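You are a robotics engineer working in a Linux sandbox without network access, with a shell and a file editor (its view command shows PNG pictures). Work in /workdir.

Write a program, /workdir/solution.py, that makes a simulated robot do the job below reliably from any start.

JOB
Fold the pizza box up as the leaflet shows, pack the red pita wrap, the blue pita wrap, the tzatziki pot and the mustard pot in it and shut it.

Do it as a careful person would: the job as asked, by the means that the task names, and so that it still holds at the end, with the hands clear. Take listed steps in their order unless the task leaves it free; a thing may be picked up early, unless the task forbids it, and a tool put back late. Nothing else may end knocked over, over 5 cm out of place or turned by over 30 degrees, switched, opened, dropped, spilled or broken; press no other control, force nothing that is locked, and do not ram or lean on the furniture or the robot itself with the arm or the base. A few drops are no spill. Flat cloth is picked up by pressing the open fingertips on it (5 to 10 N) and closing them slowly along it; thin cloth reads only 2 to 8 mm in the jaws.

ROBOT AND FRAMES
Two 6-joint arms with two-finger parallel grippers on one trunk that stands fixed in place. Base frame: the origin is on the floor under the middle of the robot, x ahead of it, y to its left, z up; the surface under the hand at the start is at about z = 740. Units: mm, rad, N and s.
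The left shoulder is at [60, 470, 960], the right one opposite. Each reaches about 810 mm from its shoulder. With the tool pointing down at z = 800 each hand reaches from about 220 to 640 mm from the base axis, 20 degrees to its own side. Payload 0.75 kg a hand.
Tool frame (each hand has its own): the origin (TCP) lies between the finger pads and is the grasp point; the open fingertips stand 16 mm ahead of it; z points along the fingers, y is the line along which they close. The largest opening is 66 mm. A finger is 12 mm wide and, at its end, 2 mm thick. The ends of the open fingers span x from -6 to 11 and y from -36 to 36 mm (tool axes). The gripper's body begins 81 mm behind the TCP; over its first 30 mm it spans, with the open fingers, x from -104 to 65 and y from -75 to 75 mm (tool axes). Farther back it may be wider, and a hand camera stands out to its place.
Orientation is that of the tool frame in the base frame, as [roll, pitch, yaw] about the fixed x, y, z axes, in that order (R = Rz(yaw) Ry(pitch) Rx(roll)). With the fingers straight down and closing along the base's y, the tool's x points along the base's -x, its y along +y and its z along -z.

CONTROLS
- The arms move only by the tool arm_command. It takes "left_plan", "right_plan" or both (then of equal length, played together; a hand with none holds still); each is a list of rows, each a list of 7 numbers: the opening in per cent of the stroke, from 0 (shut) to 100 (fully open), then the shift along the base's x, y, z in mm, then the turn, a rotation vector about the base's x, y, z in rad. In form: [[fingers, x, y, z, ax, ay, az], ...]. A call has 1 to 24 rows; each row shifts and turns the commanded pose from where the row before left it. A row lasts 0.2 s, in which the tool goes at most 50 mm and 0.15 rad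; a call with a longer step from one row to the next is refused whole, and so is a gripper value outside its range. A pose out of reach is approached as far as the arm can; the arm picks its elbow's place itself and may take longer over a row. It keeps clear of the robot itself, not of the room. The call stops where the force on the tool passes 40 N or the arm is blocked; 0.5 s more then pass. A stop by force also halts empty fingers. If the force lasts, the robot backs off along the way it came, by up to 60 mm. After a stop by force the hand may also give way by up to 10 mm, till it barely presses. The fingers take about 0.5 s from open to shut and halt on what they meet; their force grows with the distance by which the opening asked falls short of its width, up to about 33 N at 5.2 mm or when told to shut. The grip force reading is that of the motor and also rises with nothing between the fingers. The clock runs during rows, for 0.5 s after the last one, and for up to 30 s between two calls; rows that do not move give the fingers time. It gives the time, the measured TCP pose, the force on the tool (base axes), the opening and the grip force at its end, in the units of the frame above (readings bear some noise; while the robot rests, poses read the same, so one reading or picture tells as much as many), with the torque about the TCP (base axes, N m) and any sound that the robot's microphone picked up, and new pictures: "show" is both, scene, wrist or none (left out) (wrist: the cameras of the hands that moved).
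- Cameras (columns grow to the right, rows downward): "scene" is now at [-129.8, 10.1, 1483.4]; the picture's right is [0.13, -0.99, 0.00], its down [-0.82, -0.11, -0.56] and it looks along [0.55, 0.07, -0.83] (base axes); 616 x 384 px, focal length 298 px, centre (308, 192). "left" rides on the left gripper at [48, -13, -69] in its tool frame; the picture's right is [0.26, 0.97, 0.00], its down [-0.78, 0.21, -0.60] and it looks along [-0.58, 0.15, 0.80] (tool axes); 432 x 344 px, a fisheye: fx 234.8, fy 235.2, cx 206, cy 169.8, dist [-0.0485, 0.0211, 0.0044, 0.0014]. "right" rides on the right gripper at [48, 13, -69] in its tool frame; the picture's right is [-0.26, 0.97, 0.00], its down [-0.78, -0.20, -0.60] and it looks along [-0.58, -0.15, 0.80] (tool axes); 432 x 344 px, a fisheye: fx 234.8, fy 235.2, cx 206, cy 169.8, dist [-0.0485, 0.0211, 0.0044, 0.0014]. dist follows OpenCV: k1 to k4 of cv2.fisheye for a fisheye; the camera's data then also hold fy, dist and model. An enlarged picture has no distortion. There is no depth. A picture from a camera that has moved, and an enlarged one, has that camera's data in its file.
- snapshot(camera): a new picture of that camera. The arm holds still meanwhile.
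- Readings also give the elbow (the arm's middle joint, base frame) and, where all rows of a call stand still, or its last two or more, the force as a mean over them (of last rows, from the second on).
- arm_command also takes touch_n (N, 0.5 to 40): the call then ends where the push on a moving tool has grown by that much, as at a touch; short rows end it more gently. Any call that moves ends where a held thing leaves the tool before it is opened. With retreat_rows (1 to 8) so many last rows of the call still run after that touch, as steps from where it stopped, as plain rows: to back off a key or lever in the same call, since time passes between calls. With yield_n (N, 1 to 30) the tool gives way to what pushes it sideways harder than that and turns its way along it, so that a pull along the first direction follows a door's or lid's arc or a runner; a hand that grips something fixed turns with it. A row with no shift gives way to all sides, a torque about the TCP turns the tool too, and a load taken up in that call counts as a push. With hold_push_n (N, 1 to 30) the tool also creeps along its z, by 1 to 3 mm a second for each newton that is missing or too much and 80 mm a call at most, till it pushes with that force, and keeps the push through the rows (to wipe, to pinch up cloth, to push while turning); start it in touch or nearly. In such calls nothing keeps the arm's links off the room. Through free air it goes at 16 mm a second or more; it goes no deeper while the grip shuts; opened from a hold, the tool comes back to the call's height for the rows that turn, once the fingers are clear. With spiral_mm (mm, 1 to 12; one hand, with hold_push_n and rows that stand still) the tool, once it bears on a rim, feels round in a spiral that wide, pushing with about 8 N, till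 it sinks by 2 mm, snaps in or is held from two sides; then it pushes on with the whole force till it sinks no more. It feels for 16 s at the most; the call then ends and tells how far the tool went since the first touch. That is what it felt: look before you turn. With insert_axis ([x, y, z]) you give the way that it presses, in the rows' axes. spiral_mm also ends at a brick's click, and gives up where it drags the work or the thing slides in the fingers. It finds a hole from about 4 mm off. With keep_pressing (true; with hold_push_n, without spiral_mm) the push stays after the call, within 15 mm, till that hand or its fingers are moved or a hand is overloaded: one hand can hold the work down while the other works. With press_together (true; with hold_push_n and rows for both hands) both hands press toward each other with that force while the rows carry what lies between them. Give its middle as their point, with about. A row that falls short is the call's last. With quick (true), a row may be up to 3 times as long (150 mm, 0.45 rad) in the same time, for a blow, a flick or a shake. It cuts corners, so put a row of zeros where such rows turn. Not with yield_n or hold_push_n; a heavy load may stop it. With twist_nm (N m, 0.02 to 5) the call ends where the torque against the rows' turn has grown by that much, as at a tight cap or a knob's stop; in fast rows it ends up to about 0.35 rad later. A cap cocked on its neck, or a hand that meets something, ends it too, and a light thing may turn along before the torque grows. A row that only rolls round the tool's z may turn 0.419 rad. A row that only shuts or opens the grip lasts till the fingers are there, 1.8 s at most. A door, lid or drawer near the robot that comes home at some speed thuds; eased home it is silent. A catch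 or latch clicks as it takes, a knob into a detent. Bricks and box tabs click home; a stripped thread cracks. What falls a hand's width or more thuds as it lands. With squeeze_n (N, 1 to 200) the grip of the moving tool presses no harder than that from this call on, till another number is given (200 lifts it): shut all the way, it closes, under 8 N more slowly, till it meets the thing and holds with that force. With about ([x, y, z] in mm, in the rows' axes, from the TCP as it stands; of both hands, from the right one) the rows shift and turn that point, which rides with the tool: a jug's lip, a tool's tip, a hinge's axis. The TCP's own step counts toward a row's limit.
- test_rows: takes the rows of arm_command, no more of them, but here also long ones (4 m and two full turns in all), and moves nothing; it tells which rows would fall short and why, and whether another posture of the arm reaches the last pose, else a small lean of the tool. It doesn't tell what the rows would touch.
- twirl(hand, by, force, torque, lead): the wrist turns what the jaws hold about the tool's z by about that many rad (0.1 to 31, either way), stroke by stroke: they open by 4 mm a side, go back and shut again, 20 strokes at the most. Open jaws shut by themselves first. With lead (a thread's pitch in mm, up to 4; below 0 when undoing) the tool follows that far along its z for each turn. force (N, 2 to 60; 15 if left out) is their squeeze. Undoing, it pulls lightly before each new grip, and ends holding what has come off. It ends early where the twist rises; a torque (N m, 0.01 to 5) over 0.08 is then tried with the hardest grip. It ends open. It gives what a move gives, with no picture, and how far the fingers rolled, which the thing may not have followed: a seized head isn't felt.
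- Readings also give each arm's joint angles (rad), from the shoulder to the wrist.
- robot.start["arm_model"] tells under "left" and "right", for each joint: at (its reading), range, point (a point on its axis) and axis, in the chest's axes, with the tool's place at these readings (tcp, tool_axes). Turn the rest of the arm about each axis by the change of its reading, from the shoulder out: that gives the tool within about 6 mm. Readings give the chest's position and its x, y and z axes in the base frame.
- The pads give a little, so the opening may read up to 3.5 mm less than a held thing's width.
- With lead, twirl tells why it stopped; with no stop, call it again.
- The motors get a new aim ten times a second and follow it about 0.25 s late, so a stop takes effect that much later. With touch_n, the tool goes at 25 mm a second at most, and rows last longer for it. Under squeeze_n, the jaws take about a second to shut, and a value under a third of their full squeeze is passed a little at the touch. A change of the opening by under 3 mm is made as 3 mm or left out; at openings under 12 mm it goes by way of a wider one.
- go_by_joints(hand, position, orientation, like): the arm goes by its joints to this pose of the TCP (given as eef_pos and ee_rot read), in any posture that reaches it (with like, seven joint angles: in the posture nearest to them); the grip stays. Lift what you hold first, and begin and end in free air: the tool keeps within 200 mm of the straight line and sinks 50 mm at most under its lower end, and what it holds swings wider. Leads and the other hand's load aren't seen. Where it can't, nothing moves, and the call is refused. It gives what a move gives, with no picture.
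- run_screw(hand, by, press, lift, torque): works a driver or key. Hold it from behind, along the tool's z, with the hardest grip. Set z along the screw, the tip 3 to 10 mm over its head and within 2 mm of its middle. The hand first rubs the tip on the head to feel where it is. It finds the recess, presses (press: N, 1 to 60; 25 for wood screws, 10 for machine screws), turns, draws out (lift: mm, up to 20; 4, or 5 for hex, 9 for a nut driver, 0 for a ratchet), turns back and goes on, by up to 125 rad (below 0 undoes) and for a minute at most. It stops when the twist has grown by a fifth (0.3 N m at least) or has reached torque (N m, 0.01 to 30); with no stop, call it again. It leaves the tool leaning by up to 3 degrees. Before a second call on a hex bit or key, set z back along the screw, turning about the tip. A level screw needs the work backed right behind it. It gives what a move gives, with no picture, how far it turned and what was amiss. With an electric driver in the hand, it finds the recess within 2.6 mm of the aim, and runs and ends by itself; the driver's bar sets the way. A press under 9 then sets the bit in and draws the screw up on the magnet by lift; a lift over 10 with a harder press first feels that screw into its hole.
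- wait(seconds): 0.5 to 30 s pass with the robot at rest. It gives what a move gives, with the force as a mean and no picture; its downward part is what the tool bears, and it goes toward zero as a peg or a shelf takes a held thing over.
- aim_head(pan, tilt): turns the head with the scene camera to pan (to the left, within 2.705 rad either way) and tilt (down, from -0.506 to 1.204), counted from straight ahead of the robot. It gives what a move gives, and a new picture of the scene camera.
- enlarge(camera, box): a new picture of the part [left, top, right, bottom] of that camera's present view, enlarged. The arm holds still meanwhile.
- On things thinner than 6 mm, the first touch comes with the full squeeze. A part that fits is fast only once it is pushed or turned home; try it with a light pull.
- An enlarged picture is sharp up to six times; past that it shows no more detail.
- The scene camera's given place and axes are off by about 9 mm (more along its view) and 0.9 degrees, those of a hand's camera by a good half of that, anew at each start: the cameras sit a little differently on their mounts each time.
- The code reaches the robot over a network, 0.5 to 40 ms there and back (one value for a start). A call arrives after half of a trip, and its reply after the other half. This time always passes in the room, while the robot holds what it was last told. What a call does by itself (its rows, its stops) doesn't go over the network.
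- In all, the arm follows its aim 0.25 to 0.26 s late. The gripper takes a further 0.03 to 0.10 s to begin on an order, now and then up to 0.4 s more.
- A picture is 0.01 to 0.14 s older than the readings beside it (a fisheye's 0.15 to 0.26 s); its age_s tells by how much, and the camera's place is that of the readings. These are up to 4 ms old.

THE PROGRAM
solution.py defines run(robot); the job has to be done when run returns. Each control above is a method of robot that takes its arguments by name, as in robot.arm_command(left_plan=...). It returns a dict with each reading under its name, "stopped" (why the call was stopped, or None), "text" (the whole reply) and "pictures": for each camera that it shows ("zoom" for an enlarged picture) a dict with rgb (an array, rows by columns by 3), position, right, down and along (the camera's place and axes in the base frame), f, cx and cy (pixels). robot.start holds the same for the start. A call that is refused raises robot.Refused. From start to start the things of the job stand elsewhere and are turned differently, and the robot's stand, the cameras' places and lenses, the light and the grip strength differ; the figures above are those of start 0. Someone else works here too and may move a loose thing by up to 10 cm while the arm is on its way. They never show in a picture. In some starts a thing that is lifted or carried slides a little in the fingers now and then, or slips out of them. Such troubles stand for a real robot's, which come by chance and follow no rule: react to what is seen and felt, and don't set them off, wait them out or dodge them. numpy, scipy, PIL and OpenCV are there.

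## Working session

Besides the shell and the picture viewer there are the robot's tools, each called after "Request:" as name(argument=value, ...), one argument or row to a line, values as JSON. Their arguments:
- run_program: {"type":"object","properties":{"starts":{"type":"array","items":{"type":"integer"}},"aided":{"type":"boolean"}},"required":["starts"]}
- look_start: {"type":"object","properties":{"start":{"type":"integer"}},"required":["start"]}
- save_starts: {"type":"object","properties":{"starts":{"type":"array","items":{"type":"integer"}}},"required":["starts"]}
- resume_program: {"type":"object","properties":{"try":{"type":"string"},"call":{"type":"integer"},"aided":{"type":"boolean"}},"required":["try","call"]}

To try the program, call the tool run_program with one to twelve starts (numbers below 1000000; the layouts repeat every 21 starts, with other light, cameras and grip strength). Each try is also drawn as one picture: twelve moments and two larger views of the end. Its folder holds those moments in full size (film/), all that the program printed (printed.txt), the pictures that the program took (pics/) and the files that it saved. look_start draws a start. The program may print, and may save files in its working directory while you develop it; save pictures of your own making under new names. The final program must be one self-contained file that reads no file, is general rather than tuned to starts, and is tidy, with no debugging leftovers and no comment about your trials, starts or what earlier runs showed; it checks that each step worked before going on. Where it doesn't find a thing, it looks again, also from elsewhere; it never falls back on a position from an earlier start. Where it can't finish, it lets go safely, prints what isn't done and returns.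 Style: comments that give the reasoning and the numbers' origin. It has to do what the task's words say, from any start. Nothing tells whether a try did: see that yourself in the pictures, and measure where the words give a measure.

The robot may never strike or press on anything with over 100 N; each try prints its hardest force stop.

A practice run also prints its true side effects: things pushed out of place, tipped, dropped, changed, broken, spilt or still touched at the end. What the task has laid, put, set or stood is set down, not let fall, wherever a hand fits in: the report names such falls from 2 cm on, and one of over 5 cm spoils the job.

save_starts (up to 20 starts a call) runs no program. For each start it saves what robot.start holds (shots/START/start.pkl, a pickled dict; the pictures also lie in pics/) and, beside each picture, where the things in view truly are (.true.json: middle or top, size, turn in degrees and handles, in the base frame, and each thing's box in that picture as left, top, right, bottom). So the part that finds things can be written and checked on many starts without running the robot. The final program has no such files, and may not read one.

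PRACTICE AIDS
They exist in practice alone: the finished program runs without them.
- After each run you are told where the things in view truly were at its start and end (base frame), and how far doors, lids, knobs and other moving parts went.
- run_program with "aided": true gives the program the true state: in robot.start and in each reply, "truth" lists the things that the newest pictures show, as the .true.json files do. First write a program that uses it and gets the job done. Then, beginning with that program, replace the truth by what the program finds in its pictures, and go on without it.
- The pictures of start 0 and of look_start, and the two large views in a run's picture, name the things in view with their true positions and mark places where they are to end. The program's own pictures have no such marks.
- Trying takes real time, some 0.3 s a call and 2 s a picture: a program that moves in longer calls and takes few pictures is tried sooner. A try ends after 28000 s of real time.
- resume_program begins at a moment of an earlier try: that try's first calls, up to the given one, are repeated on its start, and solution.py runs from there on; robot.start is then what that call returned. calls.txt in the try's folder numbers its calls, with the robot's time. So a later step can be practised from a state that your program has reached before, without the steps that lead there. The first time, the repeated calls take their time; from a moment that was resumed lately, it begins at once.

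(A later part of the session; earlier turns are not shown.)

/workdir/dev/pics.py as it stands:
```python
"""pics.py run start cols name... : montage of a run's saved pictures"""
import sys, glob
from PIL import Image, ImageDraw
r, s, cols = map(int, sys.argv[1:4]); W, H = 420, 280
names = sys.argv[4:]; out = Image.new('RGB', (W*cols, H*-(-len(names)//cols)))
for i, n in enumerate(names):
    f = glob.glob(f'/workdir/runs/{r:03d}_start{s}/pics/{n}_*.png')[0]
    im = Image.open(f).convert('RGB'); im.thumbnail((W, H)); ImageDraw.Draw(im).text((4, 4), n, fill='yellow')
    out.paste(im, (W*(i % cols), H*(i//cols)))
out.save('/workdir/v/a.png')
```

View /workdir/v/a.png

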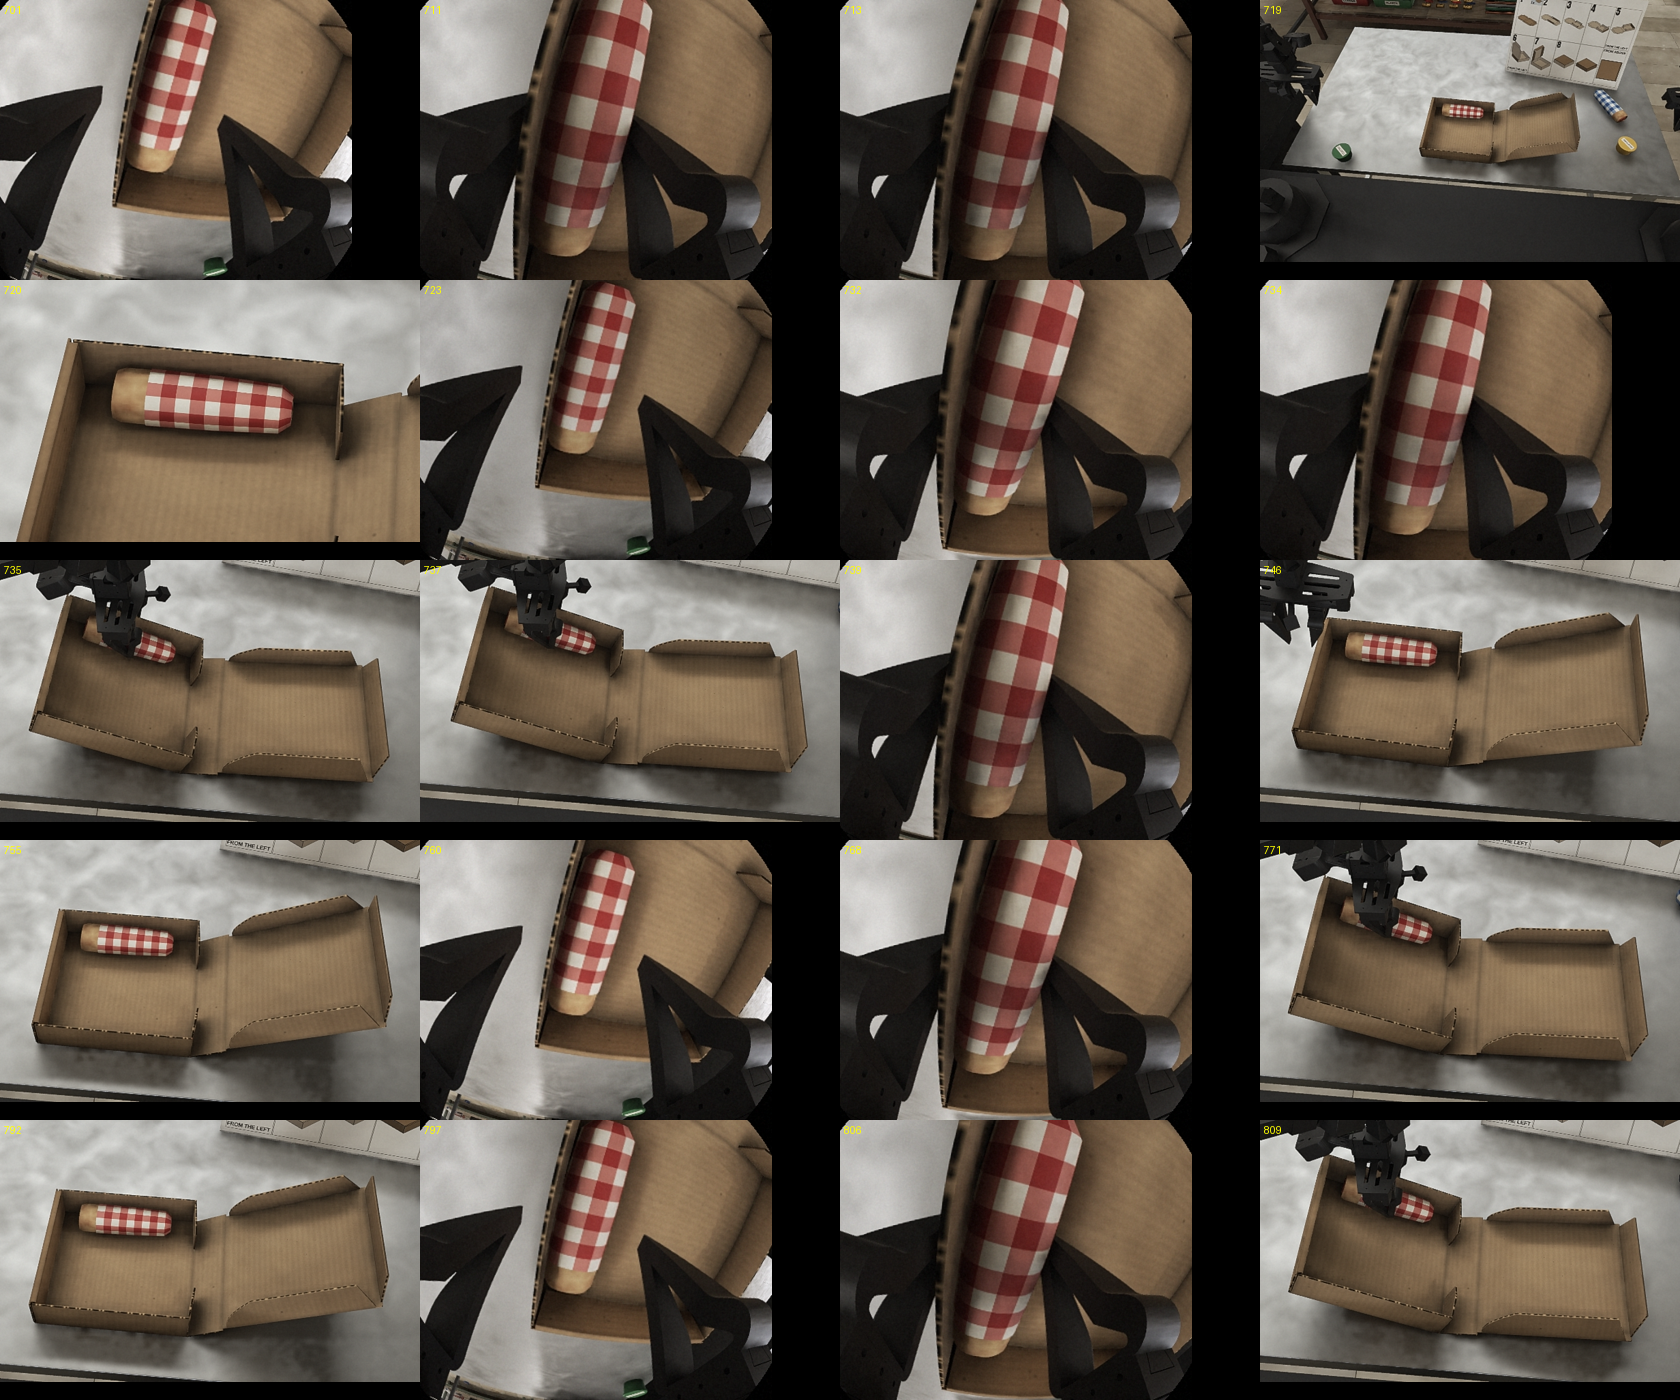

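```bash
cd /workdir; ls runs/096_start128/pics | grep png | awk -F_ '$1>600 && $1<702' | sort -n | sed 's/_zoom.png/z/; s/_left.png/L/; s/_right.png/R/' | tr '\n' ' '; ls runs/096_start130/pics | grep png | awk -F_ '$1>790 && $1<900' | sort -n | sed 's/_zoom.png/z/; s/_left.png/L/; s/_right.png/R/' | tr '\n' ' '
```

```text
603z 604z 605z 606z 609L 617L 619L 620z 625z 626z 627z 630L 639L 641L 643L 649z 650z 651z 654L 662L 664L 665z 667L 669z 670z 671z 675L 680z 681z 682z 684z 686z 691z 696z 697z 698z 701L 793z 794z 795z 796z 797z 798z 802R 809R 811R 813R 819z 820z 821z 826R 832R 834R 836R 842z 843z 844z 848R 854R 856R 857z 859R 861z 862z 863z 866R 873z 874z 875z 877z 882z 888z 889z 890z 893R 
```

```bash
cd /workdir; python dev/pics.py 96 128 4 609 617 619 620 627 630 639 641 651 654 662 664 667 669 675 680
```

```text
(no output)
```

View /workdir/v/a.png

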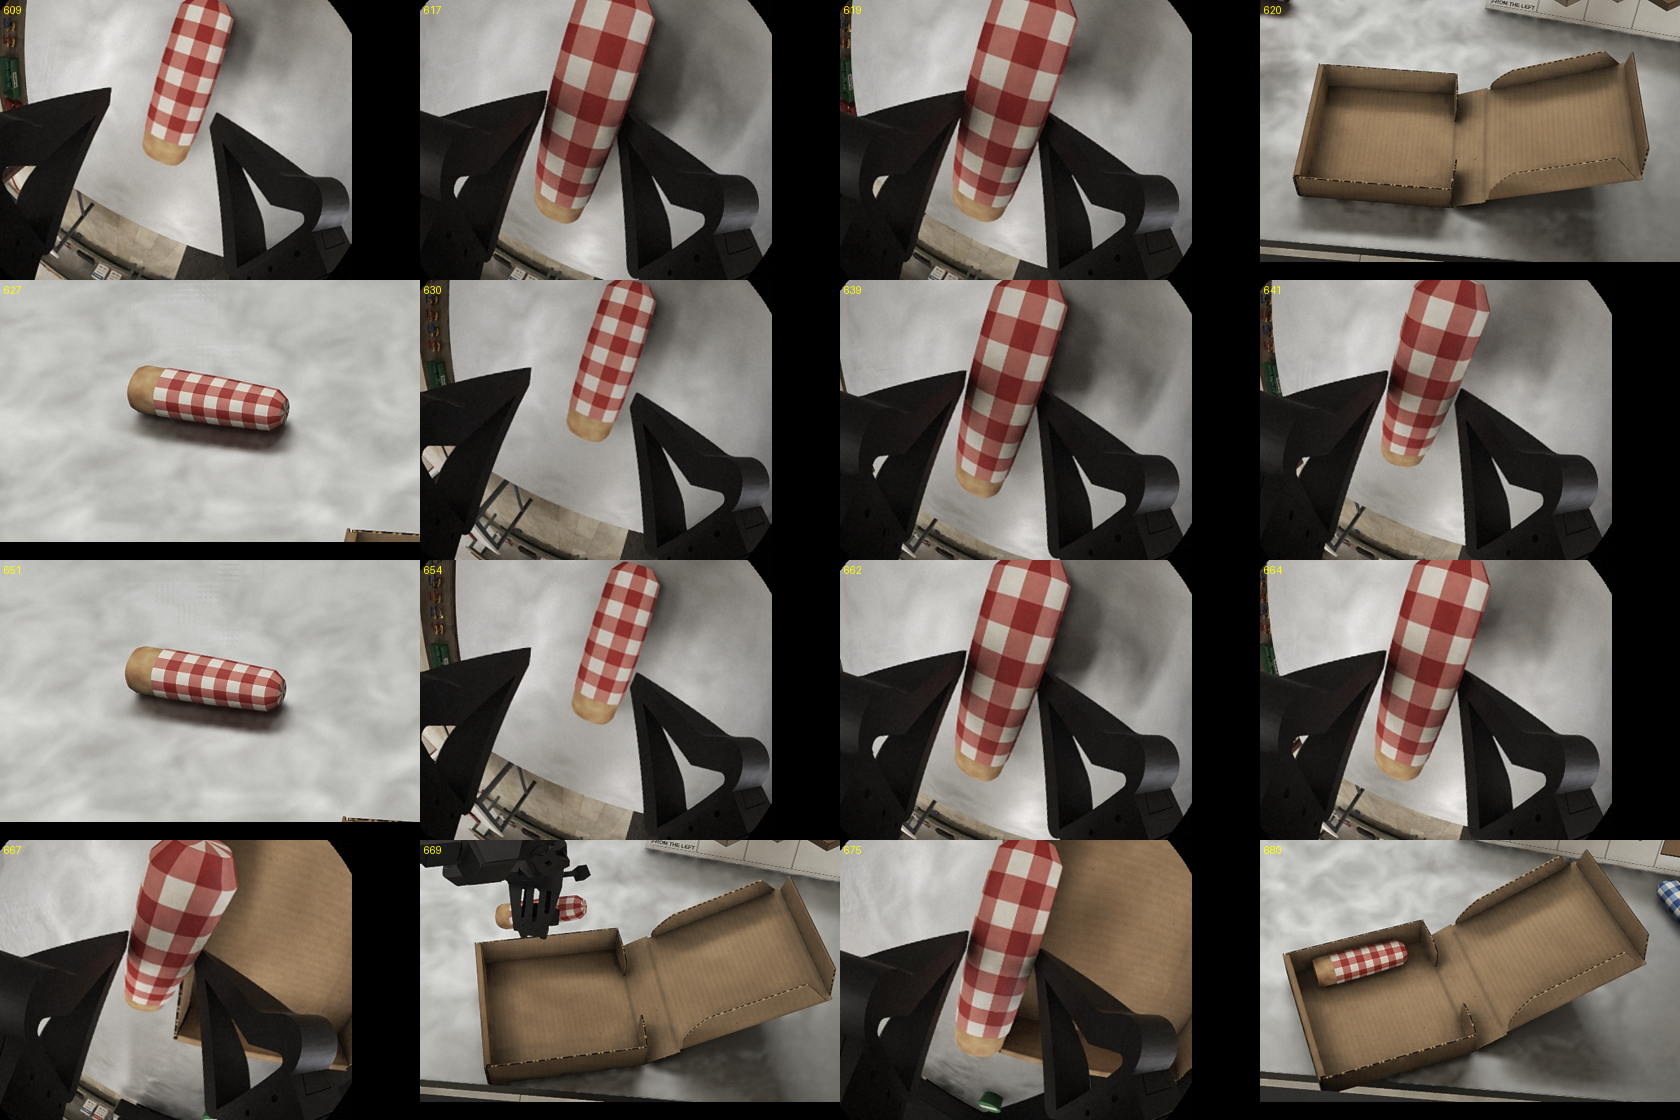

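```bash
cd /workdir; python dev/pics.py 96 130 4 809 811 832 834 854 856 857 859 861 863 866 873
```

```text
(no output)
```

View /workdir/v/a.png

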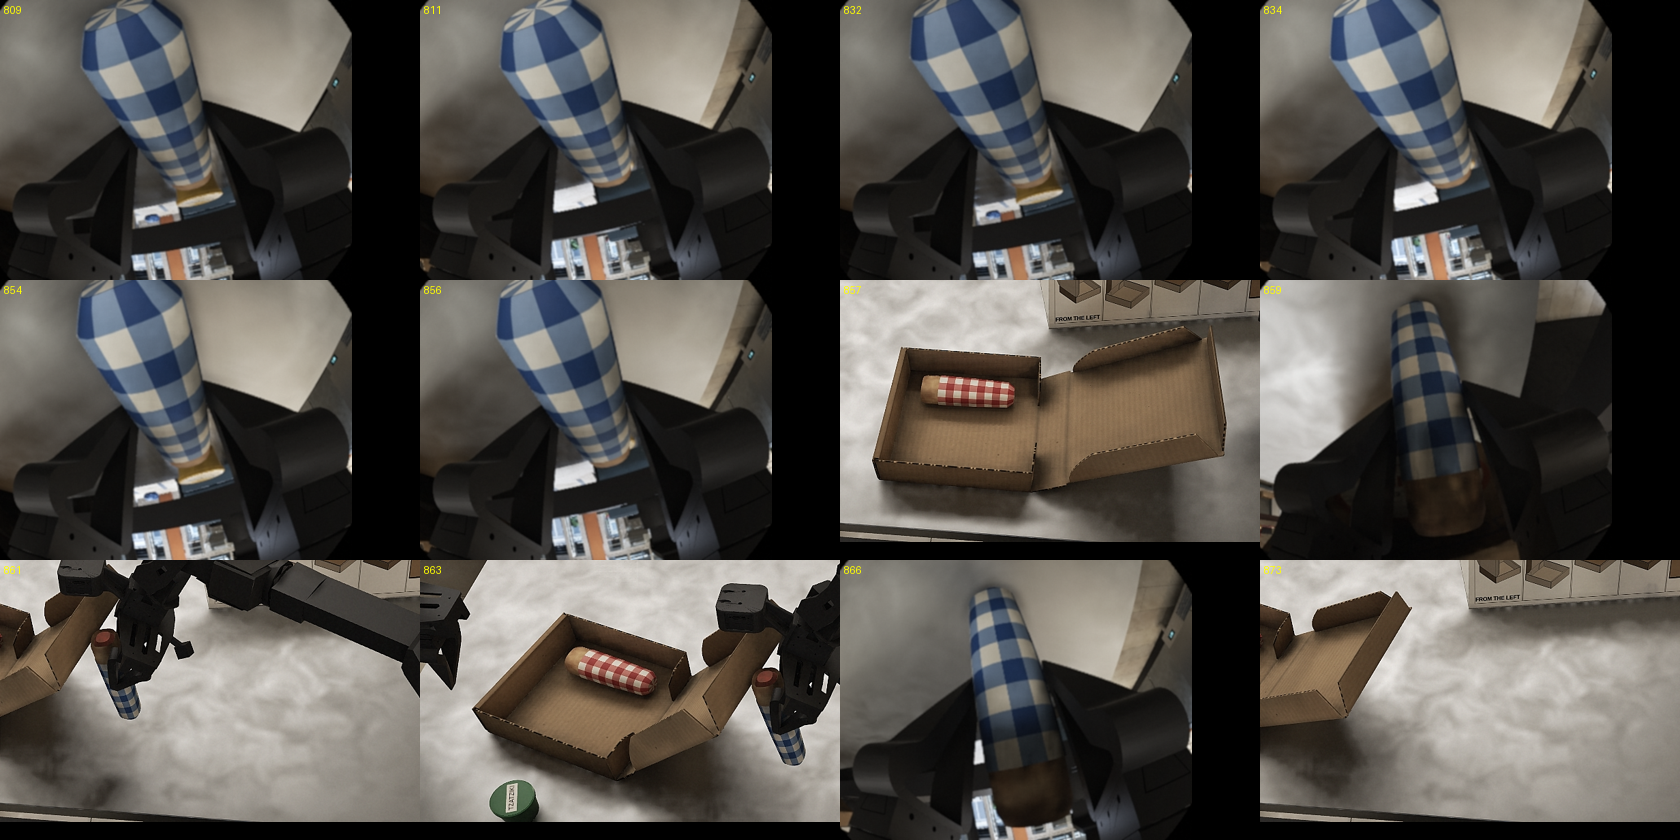

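```bash
cd /workdir; wc -l src/*.py; cat src/f_carry.py
```

```text
   210 src/a_geometry.py
   249 src/b_vision.py
   134 src/b_wares.py
   187 src/c_arms.py
   123 src/d_watch.py
   212 src/e_bench.py
   311 src/f_carry.py
   619 src/g_fold.py
    32 src/h_run.py
     8 src/x_collect.py
    79 src/z_debug.py
  2164 total


# ------------------------------------------------------------------------------ carrying

# The gripper's body, its camera bracket and the wrist as boxes in tool axes: low and high corners.
HAND_BOXES = vec([(-30, -75, -100), (-112, -25, -138), (-32, -32, -230)],
                 [(30, 75, -60), (65, 25, -66), (32, 32, -100)])


def hand_clearance(aim, points):
    """About how near the hand, with its two wedge-shaped fingers, comes to any of the points."""
    local = (points - aim.p) @ aim.R
    body = np.maximum(HAND_BOXES[0] - local[:, None], local[:, None] - HAND_BOXES[1]).max(2).min(1)
    x, y, back = np.abs(local[:, 0] - 2), np.abs(local[:, 1]) - aim.gap / 2, 16 - local[:, 2]
    fingers = np.max([x - 5 - 0.3 * back, -y, y - 2 - 0.39 * back, -back, back - 76], 0)
    return max(np.minimum(body, fingers).min(initial=50), 0)


def whole(name):
    """Points all over a thing, its bread included."""
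    return np.vstack([WRAP * (k, 1, 1) for k in (1, 0.5, -0.5, -1)])[::3] if THINGS[name].shape is WRAP else POT[::2]


# Where each thing goes in the box, as (X, Y, yaw): on the side that its hand reaches best, with
# 25 mm to the walls for the fingers and, later, for the wings and the flap.
SPOTS = {'red pita wrap': (53, 0, 90), 'blue pita wrap': (-53, -2, 90),
         'tzatziki pot': (0, 40, 0), 'mustard pot': (2, -54, 0)}


CARRYING_HEIGHT = 62     # of the TCP: low, so that a thing that slips out falls little
SQUEEZE = 6              # bread keeps a dent from 7 N on, and the pots are thin-walled

# A way to carry a thing: the hand, its lean, and the heading of its jaws at either end.
Grip = namedtuple('Grip', 'score hand lean taking putting')

# A thing in a hand, the aim at which it can be put down, its points in tool axes, and what
# fit_held made of it when the jaws had just shut.
Load = namedtuple('Load', 'name hand down points at_first')


def opening(roll):
    """Rolled jaws open less, so that the lower finger need not go below the table."""
    return 56 if roll else STROKE


def grip_at(place, heading, lean, gap, rise=0):
    """The aim for a thing at a place. The hand leans by (tilt, roll): about the line along which
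    the jaws close, and about the thing's length. The lower fingertip stays off the table."""
    R = turn(UP, heading) @ turn(EY, lean[1]) @ tool((1, 0), (0, 1), lean[0])
    back = max(4, (16 * -R[2, 2] + 30 * abs(R[2, 1]) - 15.5) / -R[2, 2])
    return Aim(vec(*place[:2], TABLE + 17 + rise) - back * R[:, 2], R, gap)


def laying(down, swing, slide):
    """The aims that put a wrap down where the aim down would, had it not slipped in the fingers. One
    that hangs is stood on its low end, 64 mm from its middle, and laid over from there: pushed
    straight down it would jam. The end is made to slide a little, so that it clears the box's wall."""
    closing, last = down.R[:, 1], down.p - down.R[:, 2] * max(slide, 0)
    lever = UP * 19 - np.sign(swing) * 64 * unit(np.cross(closing, UP))
    return [Aim(last + (turn(closing, angle) @ lever - lever) * (0.75, 0.75, 1), down.R, 0)
            for angle in np.linspace(swing, 0, 1 + int(abs(swing) / 8 + 0.99))]


class Carrier(Bench):
    """Finds the wraps and pots and carries them."""

    def __init__(self, robot):
        super().__init__(robot)
        self.places = {}        # (x, y, yaw) of each thing
        # A wrap that has begun to slip may go on: 15 mm lower it leaves the fingertips or strikes the box's wall.
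        self.bearable_hang = dict.fromkeys(THINGS, 5)

    def find(self, name, overview):
        """Find a thing in a picture of the whole table, or else from elsewhere, and look at it closely."""
        for picture in chain([overview], self.watch.other_views()):
            near = spot_thing(picture, self.state, name)
            if near is not None:
                close = self.watch.enlarged([(*near, TABLE + 20)], 110) if picture.camera == 'scene' else picture
                place, share = fit_thing(close, self.state, name, near, range(15, 360, 45))
                note(self.arms, ' find', name, place, f'{share:.2f}', truth_of(name, place))  #D
                if share > 0.25:
                    self.places[name] = place
                    return
        raise Setback(f'the {name} is not to be seen')

    def obstacles(self, but):
        points = [face[1][face[1][:, 2] > TABLE + 5] for face in faces(self.state, UP).values()]
        return np.vstack(points + [put_at(whole(name), place) for name, place in self.places.items() if name != but])

    def plan_grip(self, name, start, target):
        """How best to take a thing at one place and set it down at another: the hand as upright as
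        the arm allows, with room all round. None if there is no way."""
        wrap, obstacles = THINGS[name].shape is WRAP, self.obstacles(name)

        def best(hand, lean, place, gap, least_room):
            options = []
            for heading in place[2] + (vec(90, 270) if wrap else np.arange(0, 360, 15)):
                aim = grip_at(place, heading, lean, gap)
                free = min(slack(hand, vec(*aim.p[:2], z), aim.R) for z in (aim.p[2], TABLE + 105))
                platform, leaflet = surroundings(aim.p, aim.R)
                room = hand_clearance(aim, obstacles) if free > 0.05 and platform > 0 else -1
                if room >= least_room:
                    ease = 400 * min(free, 0.1) + 10 * min(free, 0.5) + 8 * min(room, 6) + min(room, 25)
                    options.append((ease + min(leaflet, 0), heading))
            return max(options, default=None)

        plans = []
        for hand, tilt, roll in product(SIDE, range(-45, 46, 5), range(-20, 21, 5) if wrap else [0]):
            take = best(hand, (tilt, roll), start, opening(roll), 0)
            put = take and best(hand, (tilt, roll), target, 48 if wrap else 58, 1.5)
            if put:
                plans.append(Grip(take[0] + put[0] - abs(tilt) - 8 * abs(roll), hand, (tilt, roll), take[1], put[1]))
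        return max(plans, default=None)

    def take(self, name, target):
        """Pick a thing up in a grip that suits the target, and give that grip."""
        arms, wrap = self.arms, THINGS[name].shape is WRAP
        for _ in range(3):
            planned_for, grip = self.places[name], self.plan_grip(name, self.places[name], target)
            if grip is None:
                raise Setback(f'no hand can carry the {name} there')
            # From just above it, the hand's own camera tells best where it is now.
            hand, gap = grip.hand, opening(grip.lean[1])
            hover = grip_at(planned_for, grip.taking, grip.lean, gap, 60)
            arms.cross({hand: hover}, 100, self.obstacles(name))
            arms.go(hand, hover, Aim(), Aim())
            picture = self.watch.from_hand(hand)
            if not self.in_box(name):
                picture.balance(table_white(picture, self.state, planned_for[:2], (100, 100)))
            place, share = fit_thing(picture, self.state, name, planned_for[:2], planned_for[2:])
            note(arms, ' wrist', name, hand, grip.lean, float(grip.score), place - planned_for, f'{share:.2f}', truth_of(name, place))  #D
            if share < 0.4:
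                raise Setback(f'the {name} is not under the hand')
            self.places[name] = place
            twist = (place[2] - planned_for[2] + 90) % 180 - 90 if wrap else 0
            if norm(place[:2] - planned_for[:2]) < 18 and abs(twist) < 12:
                break
        else:
            raise Setback(f'the {name} does not stay where it was seen')
        self.pick_up(name, hand, grip_at(place, grip.taking + twist, grip.lean, gap))
        return grip

    def pick_up(self, name, hand, down):
        """Far from the blank, on which it was calibrated, a hand may be 10 mm off in height. Too high,
        it only nips the thing; standing on the table, its fingers do not close under so light a
        squeeze. So it feels for the table first, and grips 4 mm above it."""
        arms, points = self.arms, (put_at(THINGS[name].shape, self.places[name]) - down.p) @ down.R
        arms.descend({hand: down._replace(p=down.p + UP * 24)})
        # On a steady way down, the joints' friction changes the force by 2 N at the most.
        in_air = arms.reply[hand + '_wrist_force'][2]
        for depth in range(0, 13, 3):
            arms.go(hand, Aim(down.p - UP * depth), step=6)
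            if arms.reply[hand + '_wrist_force'][2] > in_air + 4:
                break
        note(arms, ' felt', arms.pose(hand)[0] - down.p, arms.reply[hand + '_wrist_force'])  #D
        down = down._replace(p=vec(*down.p[:2], arms.pose(hand)[0][2] + 4))
        arms.go(hand, Aim(down.p + UP * 4), down, step=4)
        arms.carried = Load(name, hand, down, points, 0)
        arms.go(hand, *[Aim(gap=0)] * 9, squeeze_n=SQUEEZE)
        self.check_grip(name, hand)
        arms.carried = arms.carried._replace(at_first=self.slip())
        arms.lift(hand, 38)
        self.check_grip(name, hand)
        if self.hang() > self.bearable_hang[name]:
            self.bearable_hang[name] += 3       # should it never hold better, it has to go as it is
            raise Setback(f'the {name} has slipped in the fingers')

    def slip(self):
        """The swing and the slide of a wrap since the jaws shut on it. As a difference of two fits
        they are good to about 5 degrees and 3 mm. A pot hangs by its lid's rim and does neither."""
        name, hand, _, points, at_first = self.arms.carried
        if THINGS[name].shape is not WRAP:
            return np.zeros(2)
        slip = fit_held(self.watch.from_hand(hand), self.state, name, points, *self.arms.pose(hand)) - at_first
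        note(self.arms, ' slip', slip, held_truth(self.arms, name, hand))  #D
        return slip

    def hang(self):
        """How much lower than it should a thing hangs in the hand."""
        down = self.arms.carried.down
        return max(aim.p[2] for aim in laying(down, *self.slip())) - down.p[2]

    def check_grip(self, name, hand):
        """A wrap reads 37 mm in the jaws, or 29 if it lay on its side, and a pot 49."""
        note(self.arms, ' grip', self.arms.gap(hand), self.arms.lag(hand))  #D
        if not 25 < self.arms.gap(hand) < 58:
            self.arms.carried = None
            raise Setback(f'the {name} is not in the hand')

    def carry(self, name, target, floor):
        """Carry a thing to target(), a place on the table (floor 0) or on the box's floor."""
        arms, planned_for = self.arms, target()
        grip = self.take(name, planned_for)
        hand = grip.hand
        if floor:
            self.watch.look()       # the way may lead over the lid
        arms.cross({hand: grip_at(planned_for, grip.putting, grip.lean, 0)}, CARRYING_HEIGHT, self.obstacles(name))
        self.check_grip(name, hand)
        extra = max(self.hang() - 15, 0)
        arms.lift(hand, extra)
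        if floor:
            self.watch.look()
        place = target()
        down = grip_at(place, grip.putting + place[2] - planned_for[2], grip.lean, 0, floor)
        arms.go(hand, down._replace(p=vec(*down.p[:2], arms.aim[hand].p[2])))
        arms.descend({hand: down._replace(p=down.p + UP * (30 + extra))})
        self.check_grip(name, hand)
        arms.carried = arms.carried._replace(down=down)
        self.set_down()
        self.places[name] = place
        arms.park(hand, height=85, obstacles=self.obstacles(None))

    def set_down(self):
        """Put what a hand holds down where it was last safe to, and open the jaws just clear of it."""
        (name, hand, down, *_), arms = self.arms.carried, self.arms
        if norm((down.p - arms.aim[hand].p)[:2]) > 20:
            arms.cross({hand: down._replace(gap=0)}, CARRYING_HEIGHT, self.obstacles(name))
        path = laying(down, *self.slip())
        arms.go(hand, Aim(vec(*path[0].p[:2], max(path[0].p[2], arms.aim[hand].p[2]))), *path, step=8)
        arms.carried = None
        arms.go(hand, *[Aim(gap=arms.gap(hand) + 9)] * 3, Aim(down.p + UP * 60), step=10, squeeze_n=200)

    def recover(self):
        arms = self.arms
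        if arms.carried:
            # Jaws that have lost their load shut only slowly.
            arms.go(arms.carried.hand, *[Aim(gap=0)] * 3, squeeze_n=SQUEEZE)
            if arms.gap(arms.carried.hand) > 25:
                self.set_down()
        arms.carried = None
        super().recover()

    def work_space(self, places):
        """Map of what the box sweeps on its way to the places, and of what the hands need there."""
        now, outlines = values(self.state, ('x', 'y', 'yaw')), []
        for share in np.linspace(0, 1, 8):
            pose = (1 - share) * now + share * vec(*places[0][:2], 0)
            outlines += [put_at(RIMS[name][0], pose) for name in PANELS]
        for place in places:
            # The fingers pry from outside each edge, and the hand lies low before the front wall.
            for half, back, front in ((170, -415, 230), (55, 0, 340)):
                corners = vec((-half, back, 0), (half, back, 0), (half, front, 0), (-half, front, 0))
                outlines.append(put_at(corners, (*place[:2], 0)))
        return filled([to_cells(points) for points in outlines], MAP_SIZE)

    def bare_place(self, name, overview, free, onward=None):
        """The nearest bare table to which a thing can be carried, and from where it can go to the
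        place onward; or None. free tells, as a map, how far it is to what has to stay clear."""
        others = filled([cv2.convexHull(to_cells(put_at(whole(other), place)).astype(np.float32))[:, 0]
                         for other, place in self.places.items() if other != name], MAP_SIZE)
        room = np.min([free - 25, distances(table_top(overview, self.state)) - 25, distances(1 - others) - 35], 0)
        x, y, _ = self.places[name]
        yaws = (0, 45, 90, 135) if THINGS[name].shape is WRAP else [0]
        targets = product(range(290, 590, 20), range(-500, 601, 15), yaws)
        targets = [t for t in sorted(targets, key=lambda t: np.hypot(t[0] - x, t[1] - y)) if least(room, name, t) > 0]
        # The nearest places are tried closely, the rest of the table more loosely.
        return next((vec(t) for t in targets[:240:4] + targets[240::len(targets) // 60 + 1]
                     if self.plan_grip(name, self.places[name], t)
                     and (onward is None or self.plan_grip(name, t, onward))), None)

    def set_aside(self, name, target):
        if target is None:
            raise Setback(f'there is no room for the {name}')
        note(self.arms, 'aside', name, self.places[name], target)  #D
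        self.carry(name, lambda: target, 0)

    def clear_way(self, places):
        """Move the things that lie where the box is to be worked on."""
        overview = self.watch.table()
        for name in THINGS:
            self.find(name, overview)
        free = distances(1 - self.work_space(places))
        for name in THINGS:
            if least(free, name, self.places[name]) < 12:
                self.set_aside(name, self.bare_place(name, overview, free))

    def spot_in_box(self, name):
        R, origin = box_frame(self.state)
        x, y, yaw = SPOTS[name]
        return vec(*(origin + R @ (x, y, 0))[:2], yaw + self.state['yaw'])

    def in_box(self, name):
        R, origin = box_frame(self.state)
        return np.abs((vec(*self.places[name][:2], TABLE) - origin) @ R).max() < 80

    def settle_tray(self):
        """22 mm off its place, the box is at the end of the right arm's reach."""
        self.watch.look()
        if self.off_place(LID_PLACE) > 22:
            self.shift_tray(LID_PLACE)

    def pack(self, name):
        self.settle_tray()
        overview = self.watch.table()
        self.find(name, overview)
        spot = self.spot_in_box(name)
        grip = self.plan_grip(name, self.places[name], spot)
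        # What has slipped into the box on its way is laid properly too, if a hand can get at it.
        if grip or not self.in_box(name):
            if not grip:
                # Either it lies so awkwardly that it takes a second grip, or the box is too far off.
                halfway = self.bare_place(name, overview, distances(1 - self.work_space([LID_PLACE])), spot)
                if halfway is None and self.off_place(NEAR_PLACE) > 6:
                    self.shift_tray(NEAR_PLACE)
                else:
                    self.set_aside(name, halfway)
            self.carry(name, lambda: self.spot_in_box(name), CARD)
            self.watch.look()
            self.find(name, self.watch.table())
        if not self.in_box(name):
            raise Setback(f'the {name} is not in the box')
```

```bash
cd /workdir; cat src/c_arms.py; cat src/h_run.py
```

```text
# ------------------------------------------------------------------------------ moving

class Setback(Exception):
    """A step went wrong in a way that another attempt may mend."""


# Where a hand is truly to be, its opening, and the force with which it is to push (a vector
# in the base frame). None keeps what was asked before.
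Aim = namedtuple('Aim', 'p R gap push', defaults=(None,) * 4)
NO_PUSH, NOTHING = np.zeros(3), np.zeros((0, 3))

# The joints as measured by loading them: stiffness in N m/rad, sag under the arm's own weight
# in rad per metre of lever, and the dead band of their friction.
STIFFNESS = vec(190, 230, 200, 75, 200, 20)
SAG = rad(vec(0, 3.1, 0.8, 1.9, 4.5, 0))
DEAD_BAND = rad(vec(0.15, 0.42, 0.35, 0.2, 0.28, 0.1))
SHOULDER_DEAD_BAND = rad(1.475)     # more of it per metre of lever


class Arms:
    """Takes the hands to true poses. The rows of arm_command are relative to a command that the
    soft joints never quite reach, so that command is kept track of here and is set ahead of
    the aim by the sag, the friction and the give under the force wanted."""

    def __init__(self, robot, state):
        self.robot, self.state, self.reply = robot, state, robot.start
        self.clicks = 0
        self.carried = None     # the Load, while a hand has one
        if RESUME: self.aim = {}; return  #D
        self.aim, self.command, self.play = {}, {}, {}
        for hand in SIDE:
            self.aim[hand] = Aim(gap=min(self.gap(hand), STROKE))
            self.start_over(hand)

    def call(self, control, **arguments):
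        try:
            reply = getattr(self.robot, control)(**arguments)
        except self.robot.Refused as refusal:
            raise Setback(f'{control} was refused: {refusal}')
        if 'left_eef_pos' in reply:
            self.reply = reply
        self.clicks += str(reply.get('heard')).count('click')
        record(self, control, arguments, reply)  #D
        return reply

    def wait(self, seconds):
        self.call('wait', seconds=seconds)

    def gap(self, hand):
        return self.reply[hand + '_finger_gap']

    def pose(self, hand):
        """True pose of the TCP."""
        return forward(hand, inverse(hand, *read_pose(self.reply, hand)) + values(self.state, OFFSET[hand]))

    def lag(self, hand):
        return self.aim[hand].p - self.pose(hand)[0]

    def start_over(self, hand):
        """A stop sets the commands of both hands to where they were, and they have sagged since."""
        self.aim[hand] = Aim(*self.pose(hand), self.aim[hand].gap, NO_PUSH)
        self.play[hand] = np.full(6, 0.4)
        self.command[hand] = self.command_for(hand, inverse(hand, *self.pose(hand)), NO_PUSH)

    def trim(self, hand):
        """Put what a hand in free air is off its aim down to the command; the next row mends it."""
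        (p, R), aim, (command_p, command_R) = self.pose(hand), self.aim[hand], self.command[hand]
        self.command[hand] = command_p + p - aim.p, R @ aim.R.T @ command_R

    def command_for(self, hand, q, push):
        J, R = forward(hand, q, jacobian=True), forward(hand, q)[1]
        # The weight is taken to act 110 mm behind the TCP.
        lever = -(J[2] - 110 * np.cross(J[3:].T, R[:, 2])[:, 2]) / 1000
        band = DEAD_BAND + SHOULDER_DEAD_BAND * lever[1] * np.eye(6)[1]
        give = J[:3].T @ push / 1000 / STIFFNESS
        return forward(hand, q + give - SAG * lever + band * self.play[hand] - values(self.state, OFFSET[hand]))

    def rows_to(self, hand, goal, count):
        """Rows that take a hand in a straight line from its aim to the goal."""
        start, rows = self.aim[hand], []
        swing, q = rotvec(goal.R @ start.R.T), inverse(hand, start.p, start.R)
        for k in np.arange(1, count + 1) / count:
            before, q = q, inverse(hand, start.p + k * (goal.p - start.p), rot(k * swing) @ start.R)
            if q is None or before is None or (q < JOINT_MIN).any() or (q > JOINT_MAX).any() or norm(q - before) > 1.5:
                raise Setback(f'the {hand} hand cannot reach {goal.p.round()}')
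            push = start.push + k * (goal.push - start.push)
            # A joint sticks on the side it last came from; under load it creeps off it.
            self.play[hand] = np.clip((q - before) / rad(0.04) if push.any()
                                      else self.play[hand] + (q - before) / rad(0.1), -1, 1)
            (p0, R0), (p1, R1) = self.command[hand], self.command_for(hand, q, push)
            self.command[hand] = p1, R1
            rows.append(np.r_[100 * goal.gap / STROKE, p1 - p0, rotvec(R1 @ R0.T)])
        self.aim[hand] = goal
        return rows

    def plan(self, paths, step, swing):
        """Rows for each hand along its path of aims, at most step mm and swing rad a row. Each
        comes with the aims that it is heading for."""
        plan = []
        for i in range(max(map(len, paths.values()))):
            goals, count = {}, 1
            for hand, path in paths.items():
                now = self.aim[hand]
                goal = Aim(*(old if new is None else new for old, new in zip(now, path[min(i, len(path) - 1)])))
                goals[hand] = goal._replace(gap=np.clip(goal.gap, 0, STROKE))
                needed = max(norm(goal.p - now.p) / step, norm(rotvec(goal.R @ now.R.T)) / swing,
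                             norm(goal.push - now.push) / 6)
                count = max(count, int(np.ceil(needed - 1e-6)))
            for rows in zip(*[self.rows_to(hand, goal, count) for hand, goal in goals.items()]):
                # The corrections may have lengthened a row beyond the limit of 50 mm and 0.15 rad.
                parts = 1 + int(max(max(norm(row[1:4]) / 49, norm(row[4:]) / 0.148) for row in rows))
                part = {hand: np.r_[row[0], row[1:] / parts].tolist() for hand, row in zip(goals, rows)}
                plan += [(part, dict(self.aim))] * parts
        return plan

    def move(self, paths, step=25, swing=0.1, **options):
        """Move one hand or both, each through its list of aims."""
        before = dict(self.aim), dict(self.command), dict(self.play)
        try:
            plan = self.plan(paths, step, swing)
        except Setback:
            self.aim, self.command, self.play = before
            raise
        for first in range(0, len(plan), 24):
            rows = {hand + '_plan': [row[hand] for row, _ in plan[first:first + 24]] for hand in paths}
            reply = self.call('arm_command', **rows, **options)
            trouble = reply['stopped'] or ('out of reach' in reply['text'] and 'a pose was out of reach')
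            if trouble:
                for hand in SIDE if reply['stopped'] else paths:
                    self.start_over(hand)
                slip = re.search(r'row (\d+).*left the tool', trouble)
                if self.carried or not slip:
                    raise Setback(trouble)
                # The robot takes card that gives way between the fingers for a thing that it has lost.
                rest = plan[first + int(slip[1]) - 1:]
                return self.move({hand: [aims[hand] for _, aims in rest] for hand in SIDE}, step, swing, **options)

    def go(self, hand, *aims, **options):
        self.move({hand: list(aims)}, **options)

    def lift(self, hand, by):
        self.go(hand, Aim(push=NO_PUSH), Aim(self.aim[hand].p + UP * by), step=12)

    def cross(self, goals, height, obstacles=NOTHING):
        """Rise to the height over the table and go straight to above the goals, over the obstacles'
        points. The hand turns as its joints allow, not the shortest way."""
        def raised(p, R):
            # Each corner of the hand clears by 25 mm whatever lies within 65 mm of it: the waypoints are
            # 35 mm apart, and the arm cuts corners. A wrap hangs 21 mm low and sticks out 65 mm more.
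            corners, radii = np.vstack([HAND_CORNERS @ R.T, -21 * UP]), [65] * len(HAND_CORNERS) + [130]
            near = norm((obstacles - p)[:, None, :2] - corners[:, :2], axis=2) < radii
            needed = (obstacles[:, 2:] - corners[:, 2] + 25)[near]
            return vec(*p[:2], needed.max(initial=max(p[2], TABLE + height)))

        paths = {}
        for hand, goal in goals.items():
            now = self.aim[hand]
            a, b = raised(now.p, now.R), raised(goal.p, goal.R)
            # An arm that is stretched draws in as it rises.
            inward = unit((SHOULDER[hand] - a) * (1, 1, 0))
            a = next((a + inward * d for d in range(0, 101, 10) if slack(hand, a + inward * d, now.R) > -0.03), a)
            qa, qb = inverse(hand, a, now.R), inverse(hand, b, goal.R)
            if qa is None or qb is None:
                raise Setback(f'the {hand} hand cannot pass that high')
            count = 1 + int(max(np.abs(qb - qa).max() / 0.12, norm(b - a) / 35))
            paths[hand] = [Aim(a, push=NO_PUSH)]
            for k in np.arange(1, count + 1) / count:
                R = forward(hand, qa + k * (qb - qa))[1]
                paths[hand].append(Aim(raised(a + k * (b - a), R), R, goal.gap))
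        self.move(paths, step=42, swing=0.14)

    def descend(self, goals):
        """Come straight down to the goals, mending the error twice on the way."""
        self.move({hand: [Aim(goal.p + UP * dz, goal.R, goal.gap) for dz in (30, 26, 20, 15)]
                   for hand, goal in goals.items()}, step=42, swing=0.14)
        for hand in goals:
            self.trim(hand)
        self.move({hand: [goal._replace(push=NO_PUSH)] for hand, goal in goals.items()}, step=4)
        note(self, 'landed', *[(h, self.lag(h)) for h in goals if norm(self.lag(h)) > 2.5], quiet=True)  #D
        for hand in goals:
            self.trim(hand)

    def park(self, *hands, height=130, obstacles=NOTHING):
        """Put hands where they hide nothing on the table from the scene camera."""
        self.cross({hand: Aim(vec(330, 470 * SIDE[hand], 950), tool((0, 1))) for hand in hands}, height, obstacles)


def steps(job):
    """The job in order: what each step does, the step and its arguments."""
    sides = 'near', 'far'
    return [('look the blank over', job.look_around),
            ('make room', job.move_to, TRAY_PLACE),
            *((f'lift the {side} side', job.pry_side, side) for side in sides),
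            *((f'fold the {side} side', job.fold_side, side) for side in sides),
            *((f'fold the {side} {end} ear', job.fold_ear, side, end) for end in ('front', 'back') for side in sides),
            ('raise the front wall', job.raise_front),
            ('roll the front wall over and lock it', job.lock_front),
            ('fold the back wall', job.tip_up),
            *((f'lift the {name}', job.raise_edge, name) for name in ('lid flap', 'far wing', 'near wing')),
            *((f'fold the {side} wing', job.fold_wing, side) for side in ('far', 'near')),
            ('fold the lid flap', job.fold_flap),
            ('lower the tray', job.lower_tray),
            *((f'pack the {name}', job.pack, name) for name in THINGS),
            ('shut the lid', job.shut)]


def run(robot):
    job = Folder(robot)
    job = resumed(job)  #D
    todo = steps(job)
    todo = rest(todo)  #D
    while todo and job.insist(*todo[0]):
        todo.pop(0)
    if todo:
        job.let_go_safely()
        print('Not done:', ', '.join(step[0] for step in todo))
    dump()  #D
```

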